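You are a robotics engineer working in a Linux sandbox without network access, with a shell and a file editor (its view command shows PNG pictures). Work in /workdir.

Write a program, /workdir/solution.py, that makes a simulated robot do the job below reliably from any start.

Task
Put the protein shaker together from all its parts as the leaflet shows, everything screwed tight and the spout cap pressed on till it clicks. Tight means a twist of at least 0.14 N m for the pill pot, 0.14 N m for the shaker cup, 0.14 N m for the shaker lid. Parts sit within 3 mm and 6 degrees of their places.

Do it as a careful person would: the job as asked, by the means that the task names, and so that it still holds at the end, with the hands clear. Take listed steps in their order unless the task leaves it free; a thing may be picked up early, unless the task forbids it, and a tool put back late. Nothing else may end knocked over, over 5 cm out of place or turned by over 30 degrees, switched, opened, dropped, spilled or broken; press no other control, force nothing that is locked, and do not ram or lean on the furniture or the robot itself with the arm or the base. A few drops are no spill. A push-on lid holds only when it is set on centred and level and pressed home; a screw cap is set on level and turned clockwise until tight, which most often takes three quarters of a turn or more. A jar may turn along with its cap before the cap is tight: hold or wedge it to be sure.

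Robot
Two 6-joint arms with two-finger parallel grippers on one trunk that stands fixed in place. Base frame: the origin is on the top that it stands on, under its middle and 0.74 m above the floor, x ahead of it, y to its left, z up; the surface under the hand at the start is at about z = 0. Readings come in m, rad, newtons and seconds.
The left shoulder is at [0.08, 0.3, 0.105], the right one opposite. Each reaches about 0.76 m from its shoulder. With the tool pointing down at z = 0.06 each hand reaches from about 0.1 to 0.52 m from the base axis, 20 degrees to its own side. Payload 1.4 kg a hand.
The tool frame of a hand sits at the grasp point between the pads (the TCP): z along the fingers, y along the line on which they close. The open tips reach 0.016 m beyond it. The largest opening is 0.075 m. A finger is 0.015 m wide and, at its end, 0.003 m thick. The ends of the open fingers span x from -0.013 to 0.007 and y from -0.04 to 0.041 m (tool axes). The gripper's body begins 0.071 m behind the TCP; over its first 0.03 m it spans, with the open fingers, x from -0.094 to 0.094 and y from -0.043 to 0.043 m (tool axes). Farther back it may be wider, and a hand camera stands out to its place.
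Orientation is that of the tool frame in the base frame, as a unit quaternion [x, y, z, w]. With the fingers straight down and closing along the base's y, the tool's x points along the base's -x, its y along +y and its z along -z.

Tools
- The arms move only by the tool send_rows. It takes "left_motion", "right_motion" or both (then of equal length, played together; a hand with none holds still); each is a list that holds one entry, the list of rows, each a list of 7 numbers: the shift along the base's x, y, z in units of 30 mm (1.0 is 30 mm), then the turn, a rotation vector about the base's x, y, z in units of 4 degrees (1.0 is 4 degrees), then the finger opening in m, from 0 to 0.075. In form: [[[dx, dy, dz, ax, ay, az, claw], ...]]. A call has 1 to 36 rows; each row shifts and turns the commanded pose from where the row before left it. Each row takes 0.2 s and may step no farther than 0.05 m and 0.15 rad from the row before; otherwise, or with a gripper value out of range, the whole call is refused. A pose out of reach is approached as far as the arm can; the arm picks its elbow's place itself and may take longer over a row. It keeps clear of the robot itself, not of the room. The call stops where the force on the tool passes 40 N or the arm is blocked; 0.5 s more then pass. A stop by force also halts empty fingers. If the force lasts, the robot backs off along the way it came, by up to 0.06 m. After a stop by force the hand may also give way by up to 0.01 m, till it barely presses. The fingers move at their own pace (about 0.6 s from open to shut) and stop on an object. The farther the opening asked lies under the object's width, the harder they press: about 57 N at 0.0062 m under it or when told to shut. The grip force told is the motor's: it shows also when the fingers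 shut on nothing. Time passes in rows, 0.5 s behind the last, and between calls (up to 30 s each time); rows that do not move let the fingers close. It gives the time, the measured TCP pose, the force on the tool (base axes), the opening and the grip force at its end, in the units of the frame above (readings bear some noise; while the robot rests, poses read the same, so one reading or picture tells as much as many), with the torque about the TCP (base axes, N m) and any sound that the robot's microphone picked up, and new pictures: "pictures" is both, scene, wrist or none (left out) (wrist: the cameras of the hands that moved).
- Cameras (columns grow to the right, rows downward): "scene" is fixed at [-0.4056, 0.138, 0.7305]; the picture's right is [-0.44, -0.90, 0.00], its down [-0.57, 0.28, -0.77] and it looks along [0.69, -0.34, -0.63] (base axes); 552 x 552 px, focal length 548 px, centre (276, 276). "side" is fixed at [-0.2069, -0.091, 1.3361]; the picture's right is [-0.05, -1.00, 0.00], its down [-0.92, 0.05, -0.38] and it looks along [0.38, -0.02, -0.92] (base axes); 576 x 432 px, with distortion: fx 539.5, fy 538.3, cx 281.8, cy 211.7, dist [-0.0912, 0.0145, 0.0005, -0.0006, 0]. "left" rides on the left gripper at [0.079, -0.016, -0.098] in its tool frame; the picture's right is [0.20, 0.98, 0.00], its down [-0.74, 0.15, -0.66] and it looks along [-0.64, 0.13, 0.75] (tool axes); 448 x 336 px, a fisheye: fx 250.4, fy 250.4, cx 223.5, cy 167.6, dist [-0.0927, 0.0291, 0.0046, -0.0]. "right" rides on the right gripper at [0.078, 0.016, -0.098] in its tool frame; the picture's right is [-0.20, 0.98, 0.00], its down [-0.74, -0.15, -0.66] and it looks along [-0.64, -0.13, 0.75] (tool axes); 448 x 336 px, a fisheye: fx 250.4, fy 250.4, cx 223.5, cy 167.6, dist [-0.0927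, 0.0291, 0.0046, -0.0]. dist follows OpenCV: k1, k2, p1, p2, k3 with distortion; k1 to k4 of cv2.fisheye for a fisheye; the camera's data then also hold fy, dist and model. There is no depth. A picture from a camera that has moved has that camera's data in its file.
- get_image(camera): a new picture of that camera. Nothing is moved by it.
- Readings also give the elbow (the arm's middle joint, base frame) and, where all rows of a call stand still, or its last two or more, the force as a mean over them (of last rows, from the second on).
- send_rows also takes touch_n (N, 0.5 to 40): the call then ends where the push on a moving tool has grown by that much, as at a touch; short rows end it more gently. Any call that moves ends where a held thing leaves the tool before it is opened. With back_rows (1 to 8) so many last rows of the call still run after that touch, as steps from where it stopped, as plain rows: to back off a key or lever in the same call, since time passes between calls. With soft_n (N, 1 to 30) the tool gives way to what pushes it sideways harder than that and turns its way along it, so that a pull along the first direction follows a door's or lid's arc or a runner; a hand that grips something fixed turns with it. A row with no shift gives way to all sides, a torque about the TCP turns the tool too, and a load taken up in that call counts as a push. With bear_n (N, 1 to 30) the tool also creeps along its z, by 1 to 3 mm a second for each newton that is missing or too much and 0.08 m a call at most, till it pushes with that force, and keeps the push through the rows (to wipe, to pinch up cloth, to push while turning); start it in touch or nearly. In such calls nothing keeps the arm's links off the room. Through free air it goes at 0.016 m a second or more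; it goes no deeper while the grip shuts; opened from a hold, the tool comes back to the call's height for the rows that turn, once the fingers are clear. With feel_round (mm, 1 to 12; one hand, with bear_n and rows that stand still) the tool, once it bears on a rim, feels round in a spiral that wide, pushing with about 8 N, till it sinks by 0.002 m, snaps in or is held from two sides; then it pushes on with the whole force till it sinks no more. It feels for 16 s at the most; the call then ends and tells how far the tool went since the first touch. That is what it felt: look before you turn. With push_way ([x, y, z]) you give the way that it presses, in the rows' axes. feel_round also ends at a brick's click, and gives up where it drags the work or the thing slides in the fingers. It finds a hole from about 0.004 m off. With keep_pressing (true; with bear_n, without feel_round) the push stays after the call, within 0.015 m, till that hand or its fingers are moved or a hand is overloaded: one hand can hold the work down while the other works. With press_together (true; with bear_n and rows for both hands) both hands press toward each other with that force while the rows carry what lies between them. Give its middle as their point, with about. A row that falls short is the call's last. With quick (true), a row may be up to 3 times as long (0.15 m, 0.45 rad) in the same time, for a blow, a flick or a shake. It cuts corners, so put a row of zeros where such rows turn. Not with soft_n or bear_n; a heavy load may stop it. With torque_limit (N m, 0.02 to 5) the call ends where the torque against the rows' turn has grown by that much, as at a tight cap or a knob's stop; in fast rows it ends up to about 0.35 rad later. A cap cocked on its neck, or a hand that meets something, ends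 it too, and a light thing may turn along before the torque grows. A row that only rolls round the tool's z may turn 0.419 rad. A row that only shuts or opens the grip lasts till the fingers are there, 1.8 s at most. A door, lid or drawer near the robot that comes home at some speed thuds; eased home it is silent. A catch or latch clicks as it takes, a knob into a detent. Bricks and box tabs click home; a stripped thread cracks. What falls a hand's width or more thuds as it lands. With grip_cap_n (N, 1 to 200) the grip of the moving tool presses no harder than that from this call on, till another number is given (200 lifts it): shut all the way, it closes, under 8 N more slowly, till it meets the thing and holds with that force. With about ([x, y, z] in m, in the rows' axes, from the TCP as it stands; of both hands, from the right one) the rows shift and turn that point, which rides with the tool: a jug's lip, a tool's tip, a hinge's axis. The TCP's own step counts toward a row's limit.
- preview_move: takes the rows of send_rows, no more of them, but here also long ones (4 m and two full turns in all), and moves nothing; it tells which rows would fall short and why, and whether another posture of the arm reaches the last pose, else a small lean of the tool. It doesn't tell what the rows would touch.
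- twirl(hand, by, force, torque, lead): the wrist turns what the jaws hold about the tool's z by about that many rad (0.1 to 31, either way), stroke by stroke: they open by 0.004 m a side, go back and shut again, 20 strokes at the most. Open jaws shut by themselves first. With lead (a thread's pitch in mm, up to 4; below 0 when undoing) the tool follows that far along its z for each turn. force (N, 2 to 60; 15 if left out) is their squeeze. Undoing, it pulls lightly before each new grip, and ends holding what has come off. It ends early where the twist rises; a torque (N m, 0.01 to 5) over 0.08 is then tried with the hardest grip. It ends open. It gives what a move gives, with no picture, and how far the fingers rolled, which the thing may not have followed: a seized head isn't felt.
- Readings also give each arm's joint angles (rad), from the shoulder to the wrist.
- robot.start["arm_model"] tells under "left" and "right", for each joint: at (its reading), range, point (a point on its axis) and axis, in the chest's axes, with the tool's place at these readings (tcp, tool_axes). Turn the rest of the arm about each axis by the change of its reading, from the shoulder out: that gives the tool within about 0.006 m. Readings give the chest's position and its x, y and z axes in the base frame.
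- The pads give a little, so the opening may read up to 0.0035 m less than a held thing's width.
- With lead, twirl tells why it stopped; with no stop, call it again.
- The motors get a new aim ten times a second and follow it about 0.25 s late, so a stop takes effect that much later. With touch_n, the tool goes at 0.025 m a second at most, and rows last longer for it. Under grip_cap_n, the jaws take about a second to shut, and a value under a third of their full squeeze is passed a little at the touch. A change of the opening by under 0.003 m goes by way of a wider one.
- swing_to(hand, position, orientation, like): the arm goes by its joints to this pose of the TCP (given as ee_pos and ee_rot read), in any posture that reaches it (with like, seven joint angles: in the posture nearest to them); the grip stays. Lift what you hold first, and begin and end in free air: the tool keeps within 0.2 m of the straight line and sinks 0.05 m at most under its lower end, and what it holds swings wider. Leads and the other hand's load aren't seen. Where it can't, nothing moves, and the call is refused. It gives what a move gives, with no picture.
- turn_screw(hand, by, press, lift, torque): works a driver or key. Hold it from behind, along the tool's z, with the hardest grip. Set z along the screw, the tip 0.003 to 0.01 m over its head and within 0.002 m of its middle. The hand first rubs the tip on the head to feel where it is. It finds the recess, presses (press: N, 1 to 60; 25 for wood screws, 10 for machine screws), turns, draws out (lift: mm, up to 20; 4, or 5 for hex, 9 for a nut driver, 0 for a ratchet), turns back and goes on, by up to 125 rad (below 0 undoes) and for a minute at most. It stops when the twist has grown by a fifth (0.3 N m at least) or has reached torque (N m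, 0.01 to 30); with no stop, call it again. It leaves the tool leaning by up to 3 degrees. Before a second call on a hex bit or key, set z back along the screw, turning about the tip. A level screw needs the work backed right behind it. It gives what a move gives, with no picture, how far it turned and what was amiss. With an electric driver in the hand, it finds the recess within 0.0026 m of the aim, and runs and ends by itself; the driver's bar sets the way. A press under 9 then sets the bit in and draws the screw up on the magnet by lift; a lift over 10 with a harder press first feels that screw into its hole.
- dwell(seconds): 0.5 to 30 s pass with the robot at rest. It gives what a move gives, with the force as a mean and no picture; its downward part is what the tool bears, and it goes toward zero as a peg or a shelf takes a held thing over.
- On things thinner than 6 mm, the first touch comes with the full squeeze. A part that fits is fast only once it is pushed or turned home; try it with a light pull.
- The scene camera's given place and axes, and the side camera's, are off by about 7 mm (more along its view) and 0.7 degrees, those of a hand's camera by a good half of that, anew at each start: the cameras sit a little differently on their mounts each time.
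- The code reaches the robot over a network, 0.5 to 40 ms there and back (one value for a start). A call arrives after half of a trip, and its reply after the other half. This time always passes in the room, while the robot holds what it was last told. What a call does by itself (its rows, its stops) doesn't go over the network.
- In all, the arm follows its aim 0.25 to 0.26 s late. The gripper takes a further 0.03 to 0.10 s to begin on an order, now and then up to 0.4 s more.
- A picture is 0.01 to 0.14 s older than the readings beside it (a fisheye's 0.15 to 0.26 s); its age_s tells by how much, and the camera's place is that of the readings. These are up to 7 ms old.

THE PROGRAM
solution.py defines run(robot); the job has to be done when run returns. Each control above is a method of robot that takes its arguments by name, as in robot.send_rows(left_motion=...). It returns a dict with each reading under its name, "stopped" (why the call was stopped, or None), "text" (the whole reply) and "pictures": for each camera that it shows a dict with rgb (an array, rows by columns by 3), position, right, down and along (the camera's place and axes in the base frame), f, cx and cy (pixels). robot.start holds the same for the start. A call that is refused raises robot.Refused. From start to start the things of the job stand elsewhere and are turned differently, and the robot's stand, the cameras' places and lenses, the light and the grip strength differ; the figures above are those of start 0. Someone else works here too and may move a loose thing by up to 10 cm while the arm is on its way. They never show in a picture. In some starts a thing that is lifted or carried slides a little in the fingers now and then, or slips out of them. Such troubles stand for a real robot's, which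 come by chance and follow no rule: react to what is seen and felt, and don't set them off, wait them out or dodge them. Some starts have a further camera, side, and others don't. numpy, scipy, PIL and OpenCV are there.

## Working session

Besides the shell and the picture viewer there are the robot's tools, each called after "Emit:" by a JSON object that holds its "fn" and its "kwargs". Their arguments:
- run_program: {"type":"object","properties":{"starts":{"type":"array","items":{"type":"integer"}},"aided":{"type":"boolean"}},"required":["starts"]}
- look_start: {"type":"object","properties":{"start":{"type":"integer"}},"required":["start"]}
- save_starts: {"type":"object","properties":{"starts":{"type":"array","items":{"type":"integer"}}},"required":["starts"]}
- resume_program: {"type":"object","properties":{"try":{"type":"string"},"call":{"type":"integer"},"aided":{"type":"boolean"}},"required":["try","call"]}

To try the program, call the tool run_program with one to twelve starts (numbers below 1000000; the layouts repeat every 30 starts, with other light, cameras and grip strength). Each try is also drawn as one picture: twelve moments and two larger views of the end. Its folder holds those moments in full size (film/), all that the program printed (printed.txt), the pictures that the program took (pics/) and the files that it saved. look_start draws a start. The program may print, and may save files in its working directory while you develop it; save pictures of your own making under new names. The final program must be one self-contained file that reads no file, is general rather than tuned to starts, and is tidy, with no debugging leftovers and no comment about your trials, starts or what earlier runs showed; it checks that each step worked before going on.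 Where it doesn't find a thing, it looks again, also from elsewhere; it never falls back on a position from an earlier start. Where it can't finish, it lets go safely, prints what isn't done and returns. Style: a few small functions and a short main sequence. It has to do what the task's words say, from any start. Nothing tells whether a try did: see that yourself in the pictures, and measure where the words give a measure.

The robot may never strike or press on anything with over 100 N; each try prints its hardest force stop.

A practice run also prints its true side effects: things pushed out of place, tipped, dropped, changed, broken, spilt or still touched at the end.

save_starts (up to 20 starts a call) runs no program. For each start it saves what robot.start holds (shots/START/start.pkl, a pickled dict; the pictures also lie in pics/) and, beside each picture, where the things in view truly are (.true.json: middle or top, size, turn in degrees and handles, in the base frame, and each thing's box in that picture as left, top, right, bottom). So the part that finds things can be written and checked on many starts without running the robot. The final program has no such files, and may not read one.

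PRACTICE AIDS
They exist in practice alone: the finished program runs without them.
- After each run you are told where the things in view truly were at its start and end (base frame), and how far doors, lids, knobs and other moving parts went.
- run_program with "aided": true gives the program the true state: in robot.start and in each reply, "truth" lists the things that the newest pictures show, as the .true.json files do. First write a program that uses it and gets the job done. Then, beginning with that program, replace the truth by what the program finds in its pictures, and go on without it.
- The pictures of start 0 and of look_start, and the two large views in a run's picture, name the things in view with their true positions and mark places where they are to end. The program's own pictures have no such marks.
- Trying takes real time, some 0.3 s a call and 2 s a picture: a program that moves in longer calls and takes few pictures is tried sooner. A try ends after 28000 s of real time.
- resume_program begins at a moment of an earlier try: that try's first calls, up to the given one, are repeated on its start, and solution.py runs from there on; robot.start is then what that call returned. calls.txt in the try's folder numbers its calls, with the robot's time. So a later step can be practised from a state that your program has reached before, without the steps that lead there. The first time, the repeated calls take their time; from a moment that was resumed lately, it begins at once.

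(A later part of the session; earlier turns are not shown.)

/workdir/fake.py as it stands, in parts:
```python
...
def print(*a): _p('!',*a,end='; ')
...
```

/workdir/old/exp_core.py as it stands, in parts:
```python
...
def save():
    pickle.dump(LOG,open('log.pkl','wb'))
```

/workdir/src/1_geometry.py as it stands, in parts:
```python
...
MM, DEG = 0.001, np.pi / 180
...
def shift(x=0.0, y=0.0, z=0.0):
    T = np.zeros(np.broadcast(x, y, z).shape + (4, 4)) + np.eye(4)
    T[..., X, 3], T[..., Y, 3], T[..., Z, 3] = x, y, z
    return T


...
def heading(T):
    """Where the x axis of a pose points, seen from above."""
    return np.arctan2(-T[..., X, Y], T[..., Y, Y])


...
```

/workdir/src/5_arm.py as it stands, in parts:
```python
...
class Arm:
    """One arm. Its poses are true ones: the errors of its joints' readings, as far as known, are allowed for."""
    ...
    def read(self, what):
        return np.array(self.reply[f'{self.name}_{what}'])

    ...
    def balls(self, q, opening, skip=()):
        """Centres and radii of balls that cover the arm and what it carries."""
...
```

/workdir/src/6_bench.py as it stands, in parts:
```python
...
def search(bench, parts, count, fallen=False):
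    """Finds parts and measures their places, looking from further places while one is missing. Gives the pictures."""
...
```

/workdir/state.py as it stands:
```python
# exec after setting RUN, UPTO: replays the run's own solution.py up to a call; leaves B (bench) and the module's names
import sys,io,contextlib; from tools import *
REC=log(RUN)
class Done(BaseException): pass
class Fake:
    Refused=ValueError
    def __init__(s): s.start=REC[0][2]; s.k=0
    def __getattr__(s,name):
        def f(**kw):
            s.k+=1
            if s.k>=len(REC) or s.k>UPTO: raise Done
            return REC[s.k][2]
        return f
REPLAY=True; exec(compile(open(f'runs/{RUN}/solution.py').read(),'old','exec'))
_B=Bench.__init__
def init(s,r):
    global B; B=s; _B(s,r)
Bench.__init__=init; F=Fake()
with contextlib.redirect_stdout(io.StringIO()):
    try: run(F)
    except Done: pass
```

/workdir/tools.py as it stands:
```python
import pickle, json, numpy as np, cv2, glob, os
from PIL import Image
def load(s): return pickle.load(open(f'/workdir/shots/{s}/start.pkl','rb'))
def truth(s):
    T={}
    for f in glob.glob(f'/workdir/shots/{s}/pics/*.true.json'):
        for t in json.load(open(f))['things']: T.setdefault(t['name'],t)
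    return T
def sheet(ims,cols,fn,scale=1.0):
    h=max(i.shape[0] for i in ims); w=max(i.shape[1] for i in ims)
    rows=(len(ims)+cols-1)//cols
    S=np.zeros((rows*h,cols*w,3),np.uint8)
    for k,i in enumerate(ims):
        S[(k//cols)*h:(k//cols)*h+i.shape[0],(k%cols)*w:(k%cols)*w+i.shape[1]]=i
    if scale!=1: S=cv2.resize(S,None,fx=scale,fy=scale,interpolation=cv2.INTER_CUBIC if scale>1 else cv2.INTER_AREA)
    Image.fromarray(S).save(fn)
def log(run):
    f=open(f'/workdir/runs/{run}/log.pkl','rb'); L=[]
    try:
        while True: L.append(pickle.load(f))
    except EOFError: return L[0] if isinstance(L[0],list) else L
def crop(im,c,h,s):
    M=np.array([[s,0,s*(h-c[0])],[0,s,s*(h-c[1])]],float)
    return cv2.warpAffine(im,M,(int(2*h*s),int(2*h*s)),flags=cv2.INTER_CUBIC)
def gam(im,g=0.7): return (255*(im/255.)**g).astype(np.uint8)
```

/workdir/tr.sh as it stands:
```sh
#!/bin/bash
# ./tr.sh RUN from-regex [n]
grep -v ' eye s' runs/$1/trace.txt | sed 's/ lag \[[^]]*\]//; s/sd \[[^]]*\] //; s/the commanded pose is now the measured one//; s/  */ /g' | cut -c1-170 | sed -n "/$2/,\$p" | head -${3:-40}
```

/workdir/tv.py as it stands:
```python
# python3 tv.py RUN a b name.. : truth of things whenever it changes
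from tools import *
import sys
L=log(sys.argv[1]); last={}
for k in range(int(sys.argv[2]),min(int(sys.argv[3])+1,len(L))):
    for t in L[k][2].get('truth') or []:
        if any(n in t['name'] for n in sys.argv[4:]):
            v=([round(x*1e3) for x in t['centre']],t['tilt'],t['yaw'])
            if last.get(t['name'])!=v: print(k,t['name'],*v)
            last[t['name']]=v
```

View /workdir/v/a22.png

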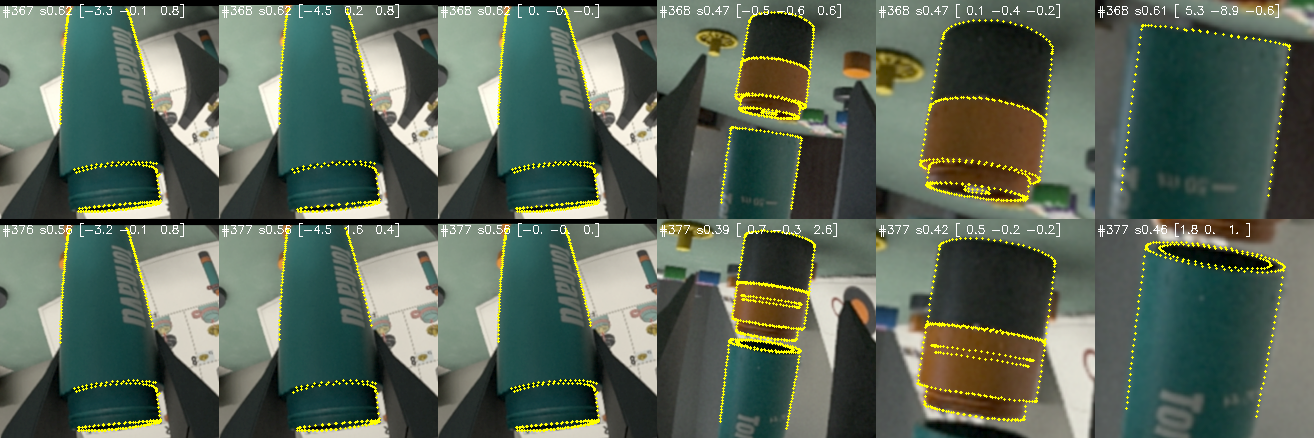

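```bash
cd /workdir && python3 -c "
from tools import *
L=log('037_start22')
ims=[gam(L[k][2]['pictures'][n]['rgb']) for k in (367,368,376,377) for n in L[k][2].get('pictures',{})]
L=log('037_start19')
ims+=[gam(L[k][2]['pictures'][n]['rgb']) for k in (302,) for n in L[k][2].get('pictures',{})]
print(len(ims))
sheet([ims[0],ims[1],ims[3],ims[4]],2,'v/a.png')
"
```

```text
5
```

```bash
cd /workdir && python3 -c "
from tools import *
import cv2
L=log('037_start22')
a=gam(L[368][2]['pictures']['left']['rgb'])
L=log('037_start19')
b=gam(L[302][2]['pictures']['right']['rgb'])
z=cv2.resize(a[110:222,170:282],None,fx=3,fy=3,interpolation=0)
Image.fromarray(np.hstack([a,z,b])).save('v/a.png')
"
```

```text
(no output)
```

View /workdir/v/a.png

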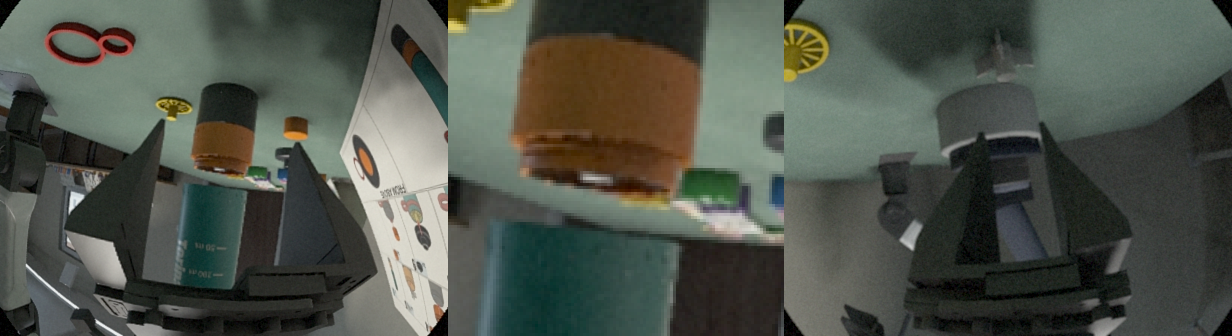

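```bash
cd /workdir && grep -h ' look .*score' runs/03[4-7]*/trace.txt | awk '{n=NF; none=($0~/None/); print none, $(n-2), $n, $4}' | sort -k1,1r -k2,2n | awk '$1==1 || $2<0.3' | tr '\n' ';'; echo; echo; for r in runs/03[0-7]*; do awk -v r=${r#runs/} '/== put_on cup/{on=1} on&&/eye s/{e=e $2} on&&/ sd /{ if($0!~/seated/){print r, e, $0}; e=""} /== tighten cup/{on=0}' $r/trace.txt 2>/dev/null | tail -1 | sed 's/sd \[[^]]*\] //; s/Tz.*true/true/; s/yaw.*//; s/  */ /g'; done
```

```text
1 0.02 0.00 scoop;1 0.05 0.08 shaker;1 0.23 0.10 divider;1 0.24 0.15 divider;1 0.25 0.06 divider;1 0.26 0.14 divider;1 0.27 0.11 divider;1 0.27 0.13 divider;0 0.21 1.00 scoop;0 0.26 1.00 scoop;0 0.27 1.00 scoop;0 0.29 0.95 shaker;

030_start1 r #652 l [ 0.5 -0.8 3.9] lag [0.1 0.1 0.2] F [-1.9 2. -0.9] true [0. 0. 5.5] tilt 0 0 
030_start2 l #362 r [ 1.9 -1.5 5.1] lag [-0.2 0.7 0.2] F [-1.9 -0.9 0.6] true [-1. 0. 5.5] tilt 1 1 
030_start6 l #312 r [-0.5 3.2 5.3] lag [ 1.1 -0. 0.4] F [ 0.3 -0.1 2. ] true [0. 1. 5.5] tilt 1 1 
030_start8 l #334 r [-0. -5.2 5.2] lag [0. 0.4 0.2] F [2.1 0.7 0.3] true [0. 0. 5.5] tilt 0 0 
036_start11 l #435 r [ 0.8 -0.1 5.9] lag [0.6 0.3 0.5] F [2.5 2.2 2.5] true [1. 1. 5.5] tilt 1 1 
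036_start13 l #425 r [-1.5 3.9 3.5] lag [0.1 0.6 1.6] F [1.8 0.8 2.2] true [1. 0. 5.5] tilt 1 1 
036_start14 l #489 r [ 0.5 -0.9 6.3] lag [0.1 0.4 0.2] F [ 1.8 -0.1 1.5] true [-1. 0. 5.5] tilt 0 0 
036_start15 l #374 r [-0.2 0.3 5.7] lag [0.2 0.9 0.1] F [-3.6 -1.8 -4.1] true [0. 0. 5.5] tilt 1 1 
036_start5 l #343 r [ 0.1 -3.9 6.5] lag [1.3 0.2 0.5] F [-0.8 -1.1 -0.2] true [0. 1. 5.5] tilt 0 0 
036_start6 l #335 r [-0.4 2.5 5.2] lag [ 0.8 0.4 -0.1] F [0.6 0.8 1.8] true [0. 0. 5.5] tilt 0 0 
036_start7 l #440 r [ 3.2 -0.1 5.3] lag [0.8 0.5 0.8] F [2.7 2.5 1.6] true [0. 1. 5.5] tilt 1 0 
037_start18 l #429 r [-0.5 -2.5 4.6] lag [-0.7 1.5 -0.5] F [-0.9 -2.9 -3.5] true [0. 1. 5.5] tilt 0 0 
037_start22 l #463 r [ 2.6 -0.5 9.8] lag [-2.3 0.8 4.3] F [ 0.3 -0.6 8.1] true [-4. 2. 9.5] tilt 1 0 
037_start25 r #355 l [0.9 0.9 5.3] lag [-0. -0.1 0.6] F [ 1.1 -0.6 6.1] true [0. 0. 5.5] tilt 0 0 
```

```bash
cd /workdir && for r in runs/03[0-7]*; do awk -v r=${r#runs/} '/== put_on/{p=$4} / lowered /{print p, last} / sd /{last=$0}' $r/trace.txt 2>/dev/null; done | sed 's/sd \[[^]]*\] //' > /tmp/low.txt; python3 - <<'EOF'
import re,numpy as np,collections
D=collections.defaultdict(list)
for l in open('/tmp/low.txt'):
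    v=[np.array(x.split(),float) for x in re.findall(r'\[([^\]]*)\]',l)]
    if len(v)==4: D[l.split()[0]].append(np.r_[v[0],v[1][2],v[2][2],v[3]])
np.set_printoptions(precision=1,suppress=True,linewidth=200)
for p,a in D.items():
    a=np.array(a); print(p,len(a),'lagz',np.sort(a[:,3])[[0,len(a)//2,-2,-1]],'Fz',np.sort(a[:,4])[[0,len(a)//2,-2,-1]],'meas z',np.sort(a[:,2])[[0,len(a)//2,-2,-1]],'true z',np.sort(a[:,7])[[0,len(a)//2,-2,-1]],'xy err',np.sort(np.hypot(a[:,5],a[:,6]))[[len(a)//2,-2,-1]])
EOF
```

```text
scoop 19 lagz [-1.5 -0.2  1.5  1.6] Fz [-1.2 -0.1  1.   1.4] meas z [38.7 40.7 42.1 42.5] true z [37. 38. 39. 41.] xy err [1.  2.  2.2]
pill 18 lagz [-0.6  0.5  2.2  2.5] Fz [-1.2  1.2  5.6  7.3] meas z [0.4 5.  6.9 6.9] true z [4. 5. 7. 7.] xy err [0.  1.  1.4]
divider 15 lagz [-1.7 -0.1  0.8  1.3] Fz [-1.6  0.3  1.3  1.3] meas z [18.3 20.3 21.6 21.8] true z [19. 21. 21. 23.] xy err [0.6 1.5 1.8]
cup 13 lagz [-0.5  0.2  0.8  1.6] Fz [-4.1  1.5  2.5  6.1] meas z [3.5 5.3 6.3 6.5] true z [5.5 5.5 5.5 5.5] xy err [1.  1.  1.4]
carry 11 lagz [-1.9 -0.3  0.9  2. ] Fz [-1.3  1.3  2.6  2.8] meas z [10.  11.8 13.  13.4] true z [11.1 12.1 13.1 13.1] xy err [0.9 1.5 2. ]
mixing 11 lagz [-2.4 -0.   0.6  1. ] Fz [-3.   0.8  2.7  2.8] meas z [0.6 2.8 3.2 3.2] true z [0.3 2.3 3.3 3.3] xy err [1.  1.  1.4]
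lid 11 lagz [-1.7 -0.1  0.9  1.2] Fz [-2.7  1.5  2.2  2.6] meas z [13.2 15.3 16.3 16.5] true z [13.5 15.5 16.5 16.5] xy err [1.  1.4 2.2]
spout 10 lagz [-1.3 -0.3  0.1  0.3] Fz [-3.   0.3  2.8  3.2] meas z [ 8.9  9.5 10.4 10.4] true z [ 9.5 10.5 10.5 11.5] xy err [0. 1. 1.]
```

```bash
cd /workdir && cat tools.py | head -40; grep -h "out of reach\|leant\|TEXT" runs/03*/trace.txt | sed 's/^#[0-9]* //; s/row [0-9]*//g; s/short by.*//; s/[0-9.]\+/N/g' | cut -c1-140 | sort | uniq -c | sort -rn | head -20
```

```text
import pickle, json, numpy as np, cv2, glob, os
from PIL import Image
def load(s): return pickle.load(open(f'/workdir/shots/{s}/start.pkl','rb'))
def truth(s):
    T={}
    for f in glob.glob(f'/workdir/shots/{s}/pics/*.true.json'):
        for t in json.load(open(f))['things']: T.setdefault(t['name'],t)
    return T
def sheet(ims,cols,fn,scale=1.0):
    h=max(i.shape[0] for i in ims); w=max(i.shape[1] for i in ims)
    rows=(len(ims)+cols-1)//cols
    S=np.zeros((rows*h,cols*w,3),np.uint8)
    for k,i in enumerate(ims):
        S[(k//cols)*h:(k//cols)*h+i.shape[0],(k%cols)*w:(k%cols)*w+i.shape[1]]=i
    if scale!=1: S=cv2.resize(S,None,fx=scale,fy=scale,interpolation=cv2.INTER_CUBIC if scale>1 else cv2.INTER_AREA)
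    Image.fromarray(S).save(fn)
def log(run):
    f=open(f'/workdir/runs/{run}/log.pkl','rb'); L=[]
    try:
        while True: L.append(pickle.load(f))
    except EOFError: return L[0] if isinstance(L[0],list) else L
def crop(im,c,h,s):
    M=np.array([[s,0,s*(h-c[0])],[0,s,s*(h-c[1])]],float)
    return cv2.warpAffine(im,M,(int(2*h*s),int(2*h*s)),flags=cv2.INTER_CUBIC)
def gam(im,g=0.7): return (255*(im/255.)**g).astype(np.uint8)
     60 TEXT stopped in  (left hand): the torque grew by the amount asked; the commanded pose is now the measured one
     43 TEXT stopped in  (right hand): the torque grew by the amount asked; the commanded pose is now the measured one
     10 TEXT the left forearm leant on something, up to N N
     10 TEXT heard: snap
      8 TEXT right hand out of reach, approached as far as the arm can:  (: joint N at its end (N is at the shoulder); 
      6 TEXT right hand out of reach, approached as far as the arm can:  (: the arm would meet the robot's body; 
      5 TEXT right hand out of reach, approached as far as the arm can:  (: the arm would meet the other arm; 
      4 TEXT left hand out of reach, approached as far as the arm can:  (: joint N at its end (N is at the shoulder); 
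      1 TEXT left hand out of reach, approached as far as the arm can:  (: the arm would meet the other arm; 
```

```bash
cd /workdir && cat > stops.py <<'EOF'
import sys,glob; from tools import *
for f in sorted(glob.glob('src/[1-2]_*.py')): exec(open(f).read())
exec(open('src/3_vision.py').read()); exec(open('src/5_arm.py').read())
np.set_printoptions(precision=0,suppress=True,linewidth=200)
def Q(r,n):
    s=1 if n=='left' else -1; a=np.delete(r[f'{n}_joint angles'],2)-[0,0,0,0,np.pi/2,0]; return a*[-s,1,1,1,-s,-s]
def mk(r,n):
    a=Arm.__new__(Arm); a.name=n; a.side=1 if n=='left' else -1; a.plinth=shift(0.06,0.3*a.side,0.1053); a.errors=np.zeros(12); a.reply=r; a.load=None; return a
import re
for run in sys.argv[1:]:
  for k,(name,kw,r) in enumerate(log(run)):
    m=re.search(r'(left|right) hand out of reach.*(would meet[^;]*); short by (.*?)\)',r['text'])
    if m:
        n=m[1]; a=mk(r,n); o=mk(r,'left' if n=='right' else 'right'); c,rad=a.balls(a.q,a.read('width')); T=a.pose
        print(run,k,m[2],m[3],'q',np.round(a.q,2).tolist(),'tcp',T[:3,3]*1e3,'head %.0f tilt %.0f'%(heading(T)/DEG,np.degrees(np.arccos(-T[2,2]))),'w %.3f'%a.read('width'))
        if 'body' in m[2]:
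            for nm,p in (('own post',(0.06,0.3*a.side,0.062,0.15)),('trunk',(-0.01,0,0.07,0.7))):
                aside=np.hypot(c[:,0]-p[0],c[:,1]-p[1])-p[2]; ab=c[:,2]-p[3]; g=np.where(np.minimum(aside,ab)>0,np.hypot(aside,ab),np.maximum(aside,ab))-rad; g[:7]=1
                j=g.argmin(); print('    ',nm,j,c[j]*1e3,'r',rad[j],'gap %.0f'%(g[j]*1e3))
            g=cdist(c[4:],c[:2])-0.04-rad[4:,None]; j=np.unravel_index(g.argmin(),g.shape); print('     upper',j[0]+4,j[1],'gap %.0f'%(g.min()*1e3))
        else:
            c2,r2=o.balls(o.q,o.read('width')); g=cdist(c,c2)-rad[:,None]-r2; j=np.unravel_index(g.argmin(),g.shape); print('     ',j,c[j[0]]*1e3,c2[j[1]]*1e3,'gap %.0f'%(g.min()*1e3))
EOF
python3 stops.py 037_start18 037_start22 $(grep -l 'would meet' runs/036*/trace.txt runs/030*/trace.txt | cut -d/ -f2); python3 -c "
from tools import *
L=log('037_start22')
print(L[468][2]['text'][:900])"
```

```text
037_start18 534 would meet the robot's body 0.017 m and 0.07 rad q [0.79, -0.53, 2.44, 1.2, -0.08, -0.81] tcp [ 155. -230.   65.] head 92 tilt 5 w 0.047
     own post 20 [ 143. -322.  161.] r 0.017 gap 10
     trunk 14 [ 125. -153.  153.] r 0.018000000000000002 gap 116
     upper 21 0 gap 41
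037_start18 550 would meet the robot's body 0.028 m and 0.087 rad q [0.88, -0.59, 2.4, 1.28, -0.1, -1.04] tcp [ 149. -225.   80.] head 110 tilt 6 w 0.047
     own post 39 [ 116. -242.  132.] r 0.012 gap 7
     trunk 14 [  96. -164.  169.] r 0.018000000000000002 gap 107
     upper 17 0 gap 59
037_start18 566 would meet the robot's body 0.006 m and 0.052 rad q [0.41, -0.69, 2.43, 1.31, -0.25, -1.46] tcp [ 173. -253.   82.] head 107 tilt 15 w 0.047
     own post 39 [ 137. -276.  130.] r 0.012 gap 7
     trunk 41 [ 111. -199.  152.] r 0.009000000000000001 gap 154
     upper 4 1 gap 62
037_start18 583 would meet the robot's body 0.012 m and 0.035 rad q [0.49, -0.67, 2.46, 1.35, -0.32, -1.66] tcp [ 154. -237.   73.] head 123 tilt 19 w 0.047
     own post 39 [ 129. -270.  122.] r 0.012 gap 1
     trunk 13 [ 121. -192.  176.] r 0.018000000000000002 gap 145
     upper 17 0 gap 60
037_start18 599 would meet the robot's body 0.011 m and 0.105 rad q [0.76, -0.61, 2.42, 1.25, -0.02, -0.9] tcp [ 165. -244.   81.] head 95 tilt 5 w 0.047
     own post 39 [ 125. -249.  130.] r 0.012 gap 9
     trunk 14 [ 123. -168.  164.] r 0.018000000000000002 gap 127
     upper 20 0 gap 54
037_start18 615 would meet the robot's body 0.018 m and 0.105 rad q [0.78, -0.56, 2.42, 1.24, -0.13, -1.06] tcp [ 156. -227.   71.] head 106 tilt 8 w 0.047
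     own post 39 [ 123. -241.  124.] r 0.012 gap 12
     trunk 14 [ 110. -163.  162.] r 0.018000000000000002 gap 115
     upper 4 1 gap 62
037_start22 468 would meet the other arm 0.021 m and 0.052 rad q [0.95, 0.03, 1.52, 0.99, -0.07, -0.15] tcp [272.   4. 211.] head 64 tilt 35 w 0.057
      (np.int64(21), np.int64(11)) [ 191. -116.  253.] [136. -70. 241.] gap 14
037_start22 470 would meet the other arm 0.009 m and 0.0 rad q [0.95, 0.03, 1.52, 0.99, -0.07, -0.16] tcp [272.   4. 212.] head 64 tilt 35 w 0.057
      (np.int64(21), np.int64(11)) [ 191. -116.  253.] [136. -70. 241.] gap 14
037_start22 473 would meet the other arm 0.01 m and 0.0 rad q [0.95, 0.03, 1.52, 0.99, -0.07, -0.16] tcp [272.   4. 212.] head 64 tilt 35 w 0.057
      (np.int64(21), np.int64(11)) [ 191. -116.  253.] [136. -70. 241.] gap 14
037_start22 476 would meet the other arm 0.01 m and 0.0 rad q [0.95, 0.03, 1.52, 0.99, -0.07, -0.16] tcp [273.   4. 212.] head 64 tilt 35 w 0.057
      (np.int64(21), np.int64(11)) [ 192. -116.  253.] [136. -70. 241.] gap 15
037_start22 479 would meet the other arm 0.01 m and 0.0 rad q [0.95, 0.03, 1.52, 0.99, -0.07, -0.16] tcp [273.   4. 212.] head 64 tilt 35 w 0.057
      (np.int64(21), np.int64(11)) [ 192. -116.  253.] [136. -70. 241.] gap 15
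036_start11 444 would meet the other arm 0.013 m and 0.052 rad q [-1.02, 0.0, 2.12, 0.46, -0.5, -0.36] tcp [298.  40.  78.] head -25 tilt 42 w 0.075
      (np.int64(11), np.int64(39)) [237.  12. 263.] [298. -17. 276.] gap 17
time: 787.5
left_ee_pos: [0.2244, -0.1019, 0.0694]
left_ee_rot: [0.199, 0.863, -0.145, 0.442]
left_force: [-1.9, 0.4, -0.5]
left_ft_torque: [0.19, 0.05, -0.03]
left_width: 0.0746
left_grasp_force: 0.0
left_joint angles: [1.367, 0.19, 0.0, 2.08, 0.093, 2.218, 0.639]
left_elbow: [0.074, 0.232, 0.364]
right_ee_pos: [0.2725, 0.0035, 0.2109]
right_ee_rot: [-0.509, 0.808, 0.145, 0.259]
right_force: [2.3, -1.7, 0.4]
right_ft_torque: [-0.31, 0.43, 0.38]
right_width: 0.0567
right_grasp_force: 58.7
right_joint angles: [0.948, 0.028, 0.0, 1.522, 0.993, 1.501, -0.154]
right_elbow: [0.076, -0.2779, 0.369]
right hand out of reach, approached as far as the arm can: row 25 (row 25: the arm would meet the other arm; short by 0.021 m and 0.052 rad)
right joints allow a turn about the tool's z of: [0.0, -0.698]
the left forearm leant on something, up to 7 N
chest position: [0.0002, -0.0001, 0.1049]
chest a
```

```bash
cd /workdir && cat > t.py <<'EOF'
RUN,UPTO='037_start22',468
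exec(open('state.py').read()); print=builtins.print
l,r=B.arms
c,ra=r.balls(r.q,r.read('width')); c2,r2=l.balls(l.q,l.read('width')); g=cdist(c,c2)-ra[:,None]-r2
for j in np.argsort(g.ravel())[:6]:
    i,k=np.unravel_index(j,g.shape); print(i,k,c[i]*1e3,ra[i],c2[k]*1e3,r2[k],'%.0f'%(g[i,k]*1e3))
print(np.degrees(l.errors[:7]),l.errors[7:10]*1e3,np.degrees(r.errors[:7]),r.errors[7:10]*1e3)
print('left forearm',c2[4:12]*1e3); print('right',c[4:24]*1e3)
for k in range(463,469): print(k,REC[k][0],{a:(len(b[0]) if 'motion' in a else b) for a,b in REC[k][1].items()},np.array(REC[k][2]['right_ee_pos'])*1e3,REC[k][2]['left_ee_pos'])
EOF
OMP_NUM_THREADS=1 python3 t.py; ls runs/037_start22/film
```

```text
20 11 [ 196.6 -104.7  249.3] 0.017 [148.5 -71.1 234.2] 0.04 4
21 11 [ 186.3 -117.2  254.8] 0.018000000000000002 [148.5 -71.1 234.2] 0.04 5
45 40 [281.7  -5.  155.8] 0.028800000000000003 [257.3 -53.8 144.1] 0.013000000000000001 14
44 40 [282.4  -4.8 132.9] 0.028800000000000003 [257.3 -53.8 144.1] 0.013000000000000001 14
45 41 [281.7  -5.  155.8] 0.028800000000000003 [270.8 -56.  162.1] 0.009000000000000001 15
46 41 [281.   -5.1 178.6] 0.028800000000000003 [270.8 -56.  162.1] 0.009000000000000001 17
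[ 0.2  1.  -0.1  1.8  1.2  3.8  0.3] [10.8  1.2 -1.2] [ 0.5  0.8 -0.1  3.   3.1  5.6  0.9] [12.7 -1.5 -1.4]
left forearm [[ 86.8 198.9 396.6]
 [ 97.3 152.4 375.2]
 [105.6 117.1 343.9]
 [114.   80.9 311.9]
 [122.5  44.8 279.9]
 [131.    8.7 247.9]
 [142.7 -40.7 194. ]
 [148.5 -71.1 234.2]]
right [[  86.5 -277.6  412.9]
 [ 115.  -236.9  428.9]
 [ 142.6 -197.7  429.9]
 [ 170.8 -157.6  430.8]
 [ 199.  -117.5  431.8]
 [ 227.2  -77.5  432.7]
 [ 249.3  -46.9  369.1]
 [ 271.5  -15.   401.4]
 [ 317.8    3.9  316.1]
 [ 292.4   19.8  315.5]
 [ 266.9   35.6  314.8]
 [ 281.4  -56.3  278. ]
 [ 255.9  -40.4  277.3]
 [ 230.5  -24.5  276.6]
 [ 267.   -21.   316.1]
 [ 257.   -35.7  346.2]
 [ 196.6 -104.7  249.3]
 [ 186.3 -117.2  254.8]
 [ 214.   -88.4  285.2]
 [ 239.4  -65.5  308.3]]
463 send_rows {'left_motion': 1, 'pictures': 'wrist'} [ 323.9 -132.4  209.3] [0.2274, -0.1063, 0.0743]
464 send_rows {'right_motion': 3} [ 322.6 -133.   224.9] [0.2274, -0.1063, 0.0743]
465 send_rows {'right_motion': 1, 'grip_cap_n': 200} [ 322.6 -133.1  224.9] [0.2274, -0.1063, 0.0743]
466 send_rows {'right_motion': 3} [ 319.4 -133.3  245.1] [0.2274, -0.1063, 0.0743]
467 send_rows {'right_motion': 1, 'pictures': 'wrist'} [ 319.4 -133.2  245.2] [0.2274, -0.1064, 0.0743]
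468 send_rows {'right_motion': 27} [272.5   3.5 210.9] [0.2244, -0.1019, 0.0694]
00_0s.png
01_34s.png
02_65s.png
03_124s.png
04_151s.png
05_225s.png
06_288s.png
07_367s.png
08_457s.png
09_567s.png
10_703s.png
11_835s.png
```

```bash
cd /workdir && ./tr.sh 037_start22 'put_on pill' 14; ./tr.sh 037_start23 'put_on scoop' 26 | tail -22; python3 tv.py 037_start23 36 62 'powder scoop' | cut -c1-150; python3 -c "
from tools import *
L=log('037_start23')
for k in range(52,61): print(k,{a:(len(b[0]) if 'motion' in a else b) for a,b in L[k][1].items()},np.array(L[k][2]['left_ee_pos'])*1e3,L[k][2]['left_width'],L[k][2]['left_force'])
"
```

```text
#131 == put_on pill pot t 302
#131 relocate divider right 0.006 0.011
#134 look right divider [-0.1 -0.2 -0. ] score 0.51 colour 0.61
#140 PRINT Trouble: the right arm cannot reach.
#165 look right pill pot [-0.1 0. -0. ] score 0.58 colour 0.99
#178 watch [-45. 42.] 0.280 worth 2.3 room 0.024 clear 0.016
#183 r [-0.3 0.9 25.9] F [2.7 2.1 1.2] Tz 0.010 w 0.0567 true [ 0. 0. 25.] tilt 0 0 yaw 54.0 -49.0
#188 r [-0.6 -0.3 17.4] F [0.7 0.2 0.4] Tz 0.010 w 0.0567 true [ 0. -1. 17.] tilt 0 0 yaw 54.0 -49.0
#192 r [-0. -0.6 11.1] F [0.9 0.5 0.1] Tz 0.010 w 0.0567 true [ 0. -1. 11.] tilt 0 0 yaw 53.0 -49.0
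#201 r [-0.2 -0. 5. ] F [3.7 1.8 5.3] Tz 0.030 w 0.0567 true [0. 0. 4.] tilt 1 1 yaw 53.0 -49.0
#203 r lowered [0. 0. 4.5] F [-0.7 -0.8 4.2] Tz 0.000 w 0.0567 true [0. 0. 5.] tilt 1 1 yaw 53.0 -49.0
#207 l seated [-0.5 0. 5.1] F [-0.4 0. -0.1] Tz 0.020 w 0.0749 true [0. 0. 5.] tilt 0 0 yaw 53.0 -49.0
#207 == tighten pill pot t 434
#207 twist right 5.521 [-60. 62. 0. -60.]
#60 PRINT Trouble: the fingers missed the scoop.
#75 watch [ 75. -25.] 0.230 worth 3.4 room 0.036 clear 0.423
#77 watch [30. 50.] 0.190 worth 3.8 room 0.023 clear 0.322
#79 watch [-15. 50.] 0.190 worth 3.6 room 0.023 clear 0.439
#82 on shaker [0. 0. 0.] [-12.3 -4.5 -12.7] lean 2
#82 on shaker [0. 0. 0.] [ -3.9 -14. 54.5] lean 2
#95 watch [150. 35.] 0.190 worth 3.0 room 0.036 clear 0.303
#97 watch [120. 35.] 0.230 worth 1.9 room 0.034 clear 0.303
#99 watch [150. 20.] 0.230 worth 1.4 room 0.036 clear 0.303
#102 rests scoop [ 0. 90. 90. 148.] [35.7 13.1 9.1 3. ] true tilt 0
#102 relocate scoop right -0.050 0.017
#104 look right scoop [ 0. -0.1 -0.1] score 0.27 colour 1.00
#114 LOAD NOT SEEN score 0.20
#124 look left scoop [-0.1 0.3 0.1] score 0.39 colour 1.00
#136 watch [75. 42.] 0.350 worth 2.1 room 0.026 clear 0.043
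#145 l [ 0.6 0.4 63.7] F [ 1.4 -0.4 -0.9] Tz 0.010 w 0.0108 true [ 0. -1. 61.] tilt 0 0 yaw 62.0 -29.0
#153 l [-0.1 -0.9 51.2] F [-1.3 -0.2 -0.3] Tz 0.010 w 0.0108 true [ 0. -1. 50.] tilt 0 0 yaw 62.0 -29.0
#157 l [-0.4 -0.4 47.8] F [-0.1 -1.3 1.4] Tz -0.010 w 0.0108 true [-1. -1. 46.] tilt 0 0 yaw 62.0 -29.0
#165 l [ 0.3 -0.2 40.1] F [-2.1 2.3 -0.6] Tz 0.000 w 0.0108 true [ 0. -1. 37.] tilt 1 0 yaw 62.0 -29.0
#171 l lowered [0. 0. 1.] F [ 1.3 -2.6 5.3] Tz 0.020 w 0.0108 true [ 1. -1. 0.] tilt 0 0 yaw 62.0 -29.0
#175 l seated [ 1. -0.1 2.3] F [ 0.2 -0.9 -0.5] Tz 0.000 w 0.0156 true [ 1. -1. 0.] tilt 0 0 yaw 60.0 -30.0
#175 == put_on pill pot t 434
36 powder scoop [219, 142, 22] 0 -26.0
42 powder scoop [219, 142, 66] 0 -26.0
43 powder scoop [219, 142, 67] 0 -26.0
44 powder scoop [126, -34, 68] 1 104.0
46 powder scoop [126, -33, 28] 1 105.0
47 powder scoop [126, -34, 22] 1 106.0
48 powder scoop [126, -33, 22] 0 106.0
60 powder scoop [80, -27, 22] 0 -5.0
52 {'left_motion': 28} [113.1 -35.1 101.4] 0.0299 [-0.7, 3.1, -1.8]
53 {'left_motion': 1, 'pictures': 'wrist'} [113.1 -35.1 101.4] 0.0299 [-0.2, 1.7, -1.0]
54 {'left_motion': 2} [113.8 -32.3  86.8] 0.0299 [-0.2, -1.4, 0.1]
55 {'left_motion': 4} [114.  -33.5  56.1] 0.0299 [0.3, 0.8, 1.7]
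56 {'left_motion': 1} [113.2 -33.8  55.2] 0.0299 [1.1, -1.2, 1.8]
57 {'left_motion': 1} [114.3 -35.5  55.5] 0.0299 [-1.2, 3.8, -1.5]
58 {'left_motion': 1} [112.9 -34.   54.6] 0.0299 [-0.3, 0.2, -1.6]
59 {'left_motion': 1} [113.5 -35.7  56.6] 0.0299 [-0.2, 2.6, -1.1]
60 {'left_motion': 1, 'grip_cap_n': 200} [113.  -35.4  56.2] 0.0 [0.6, -2.0, -0.1]
```

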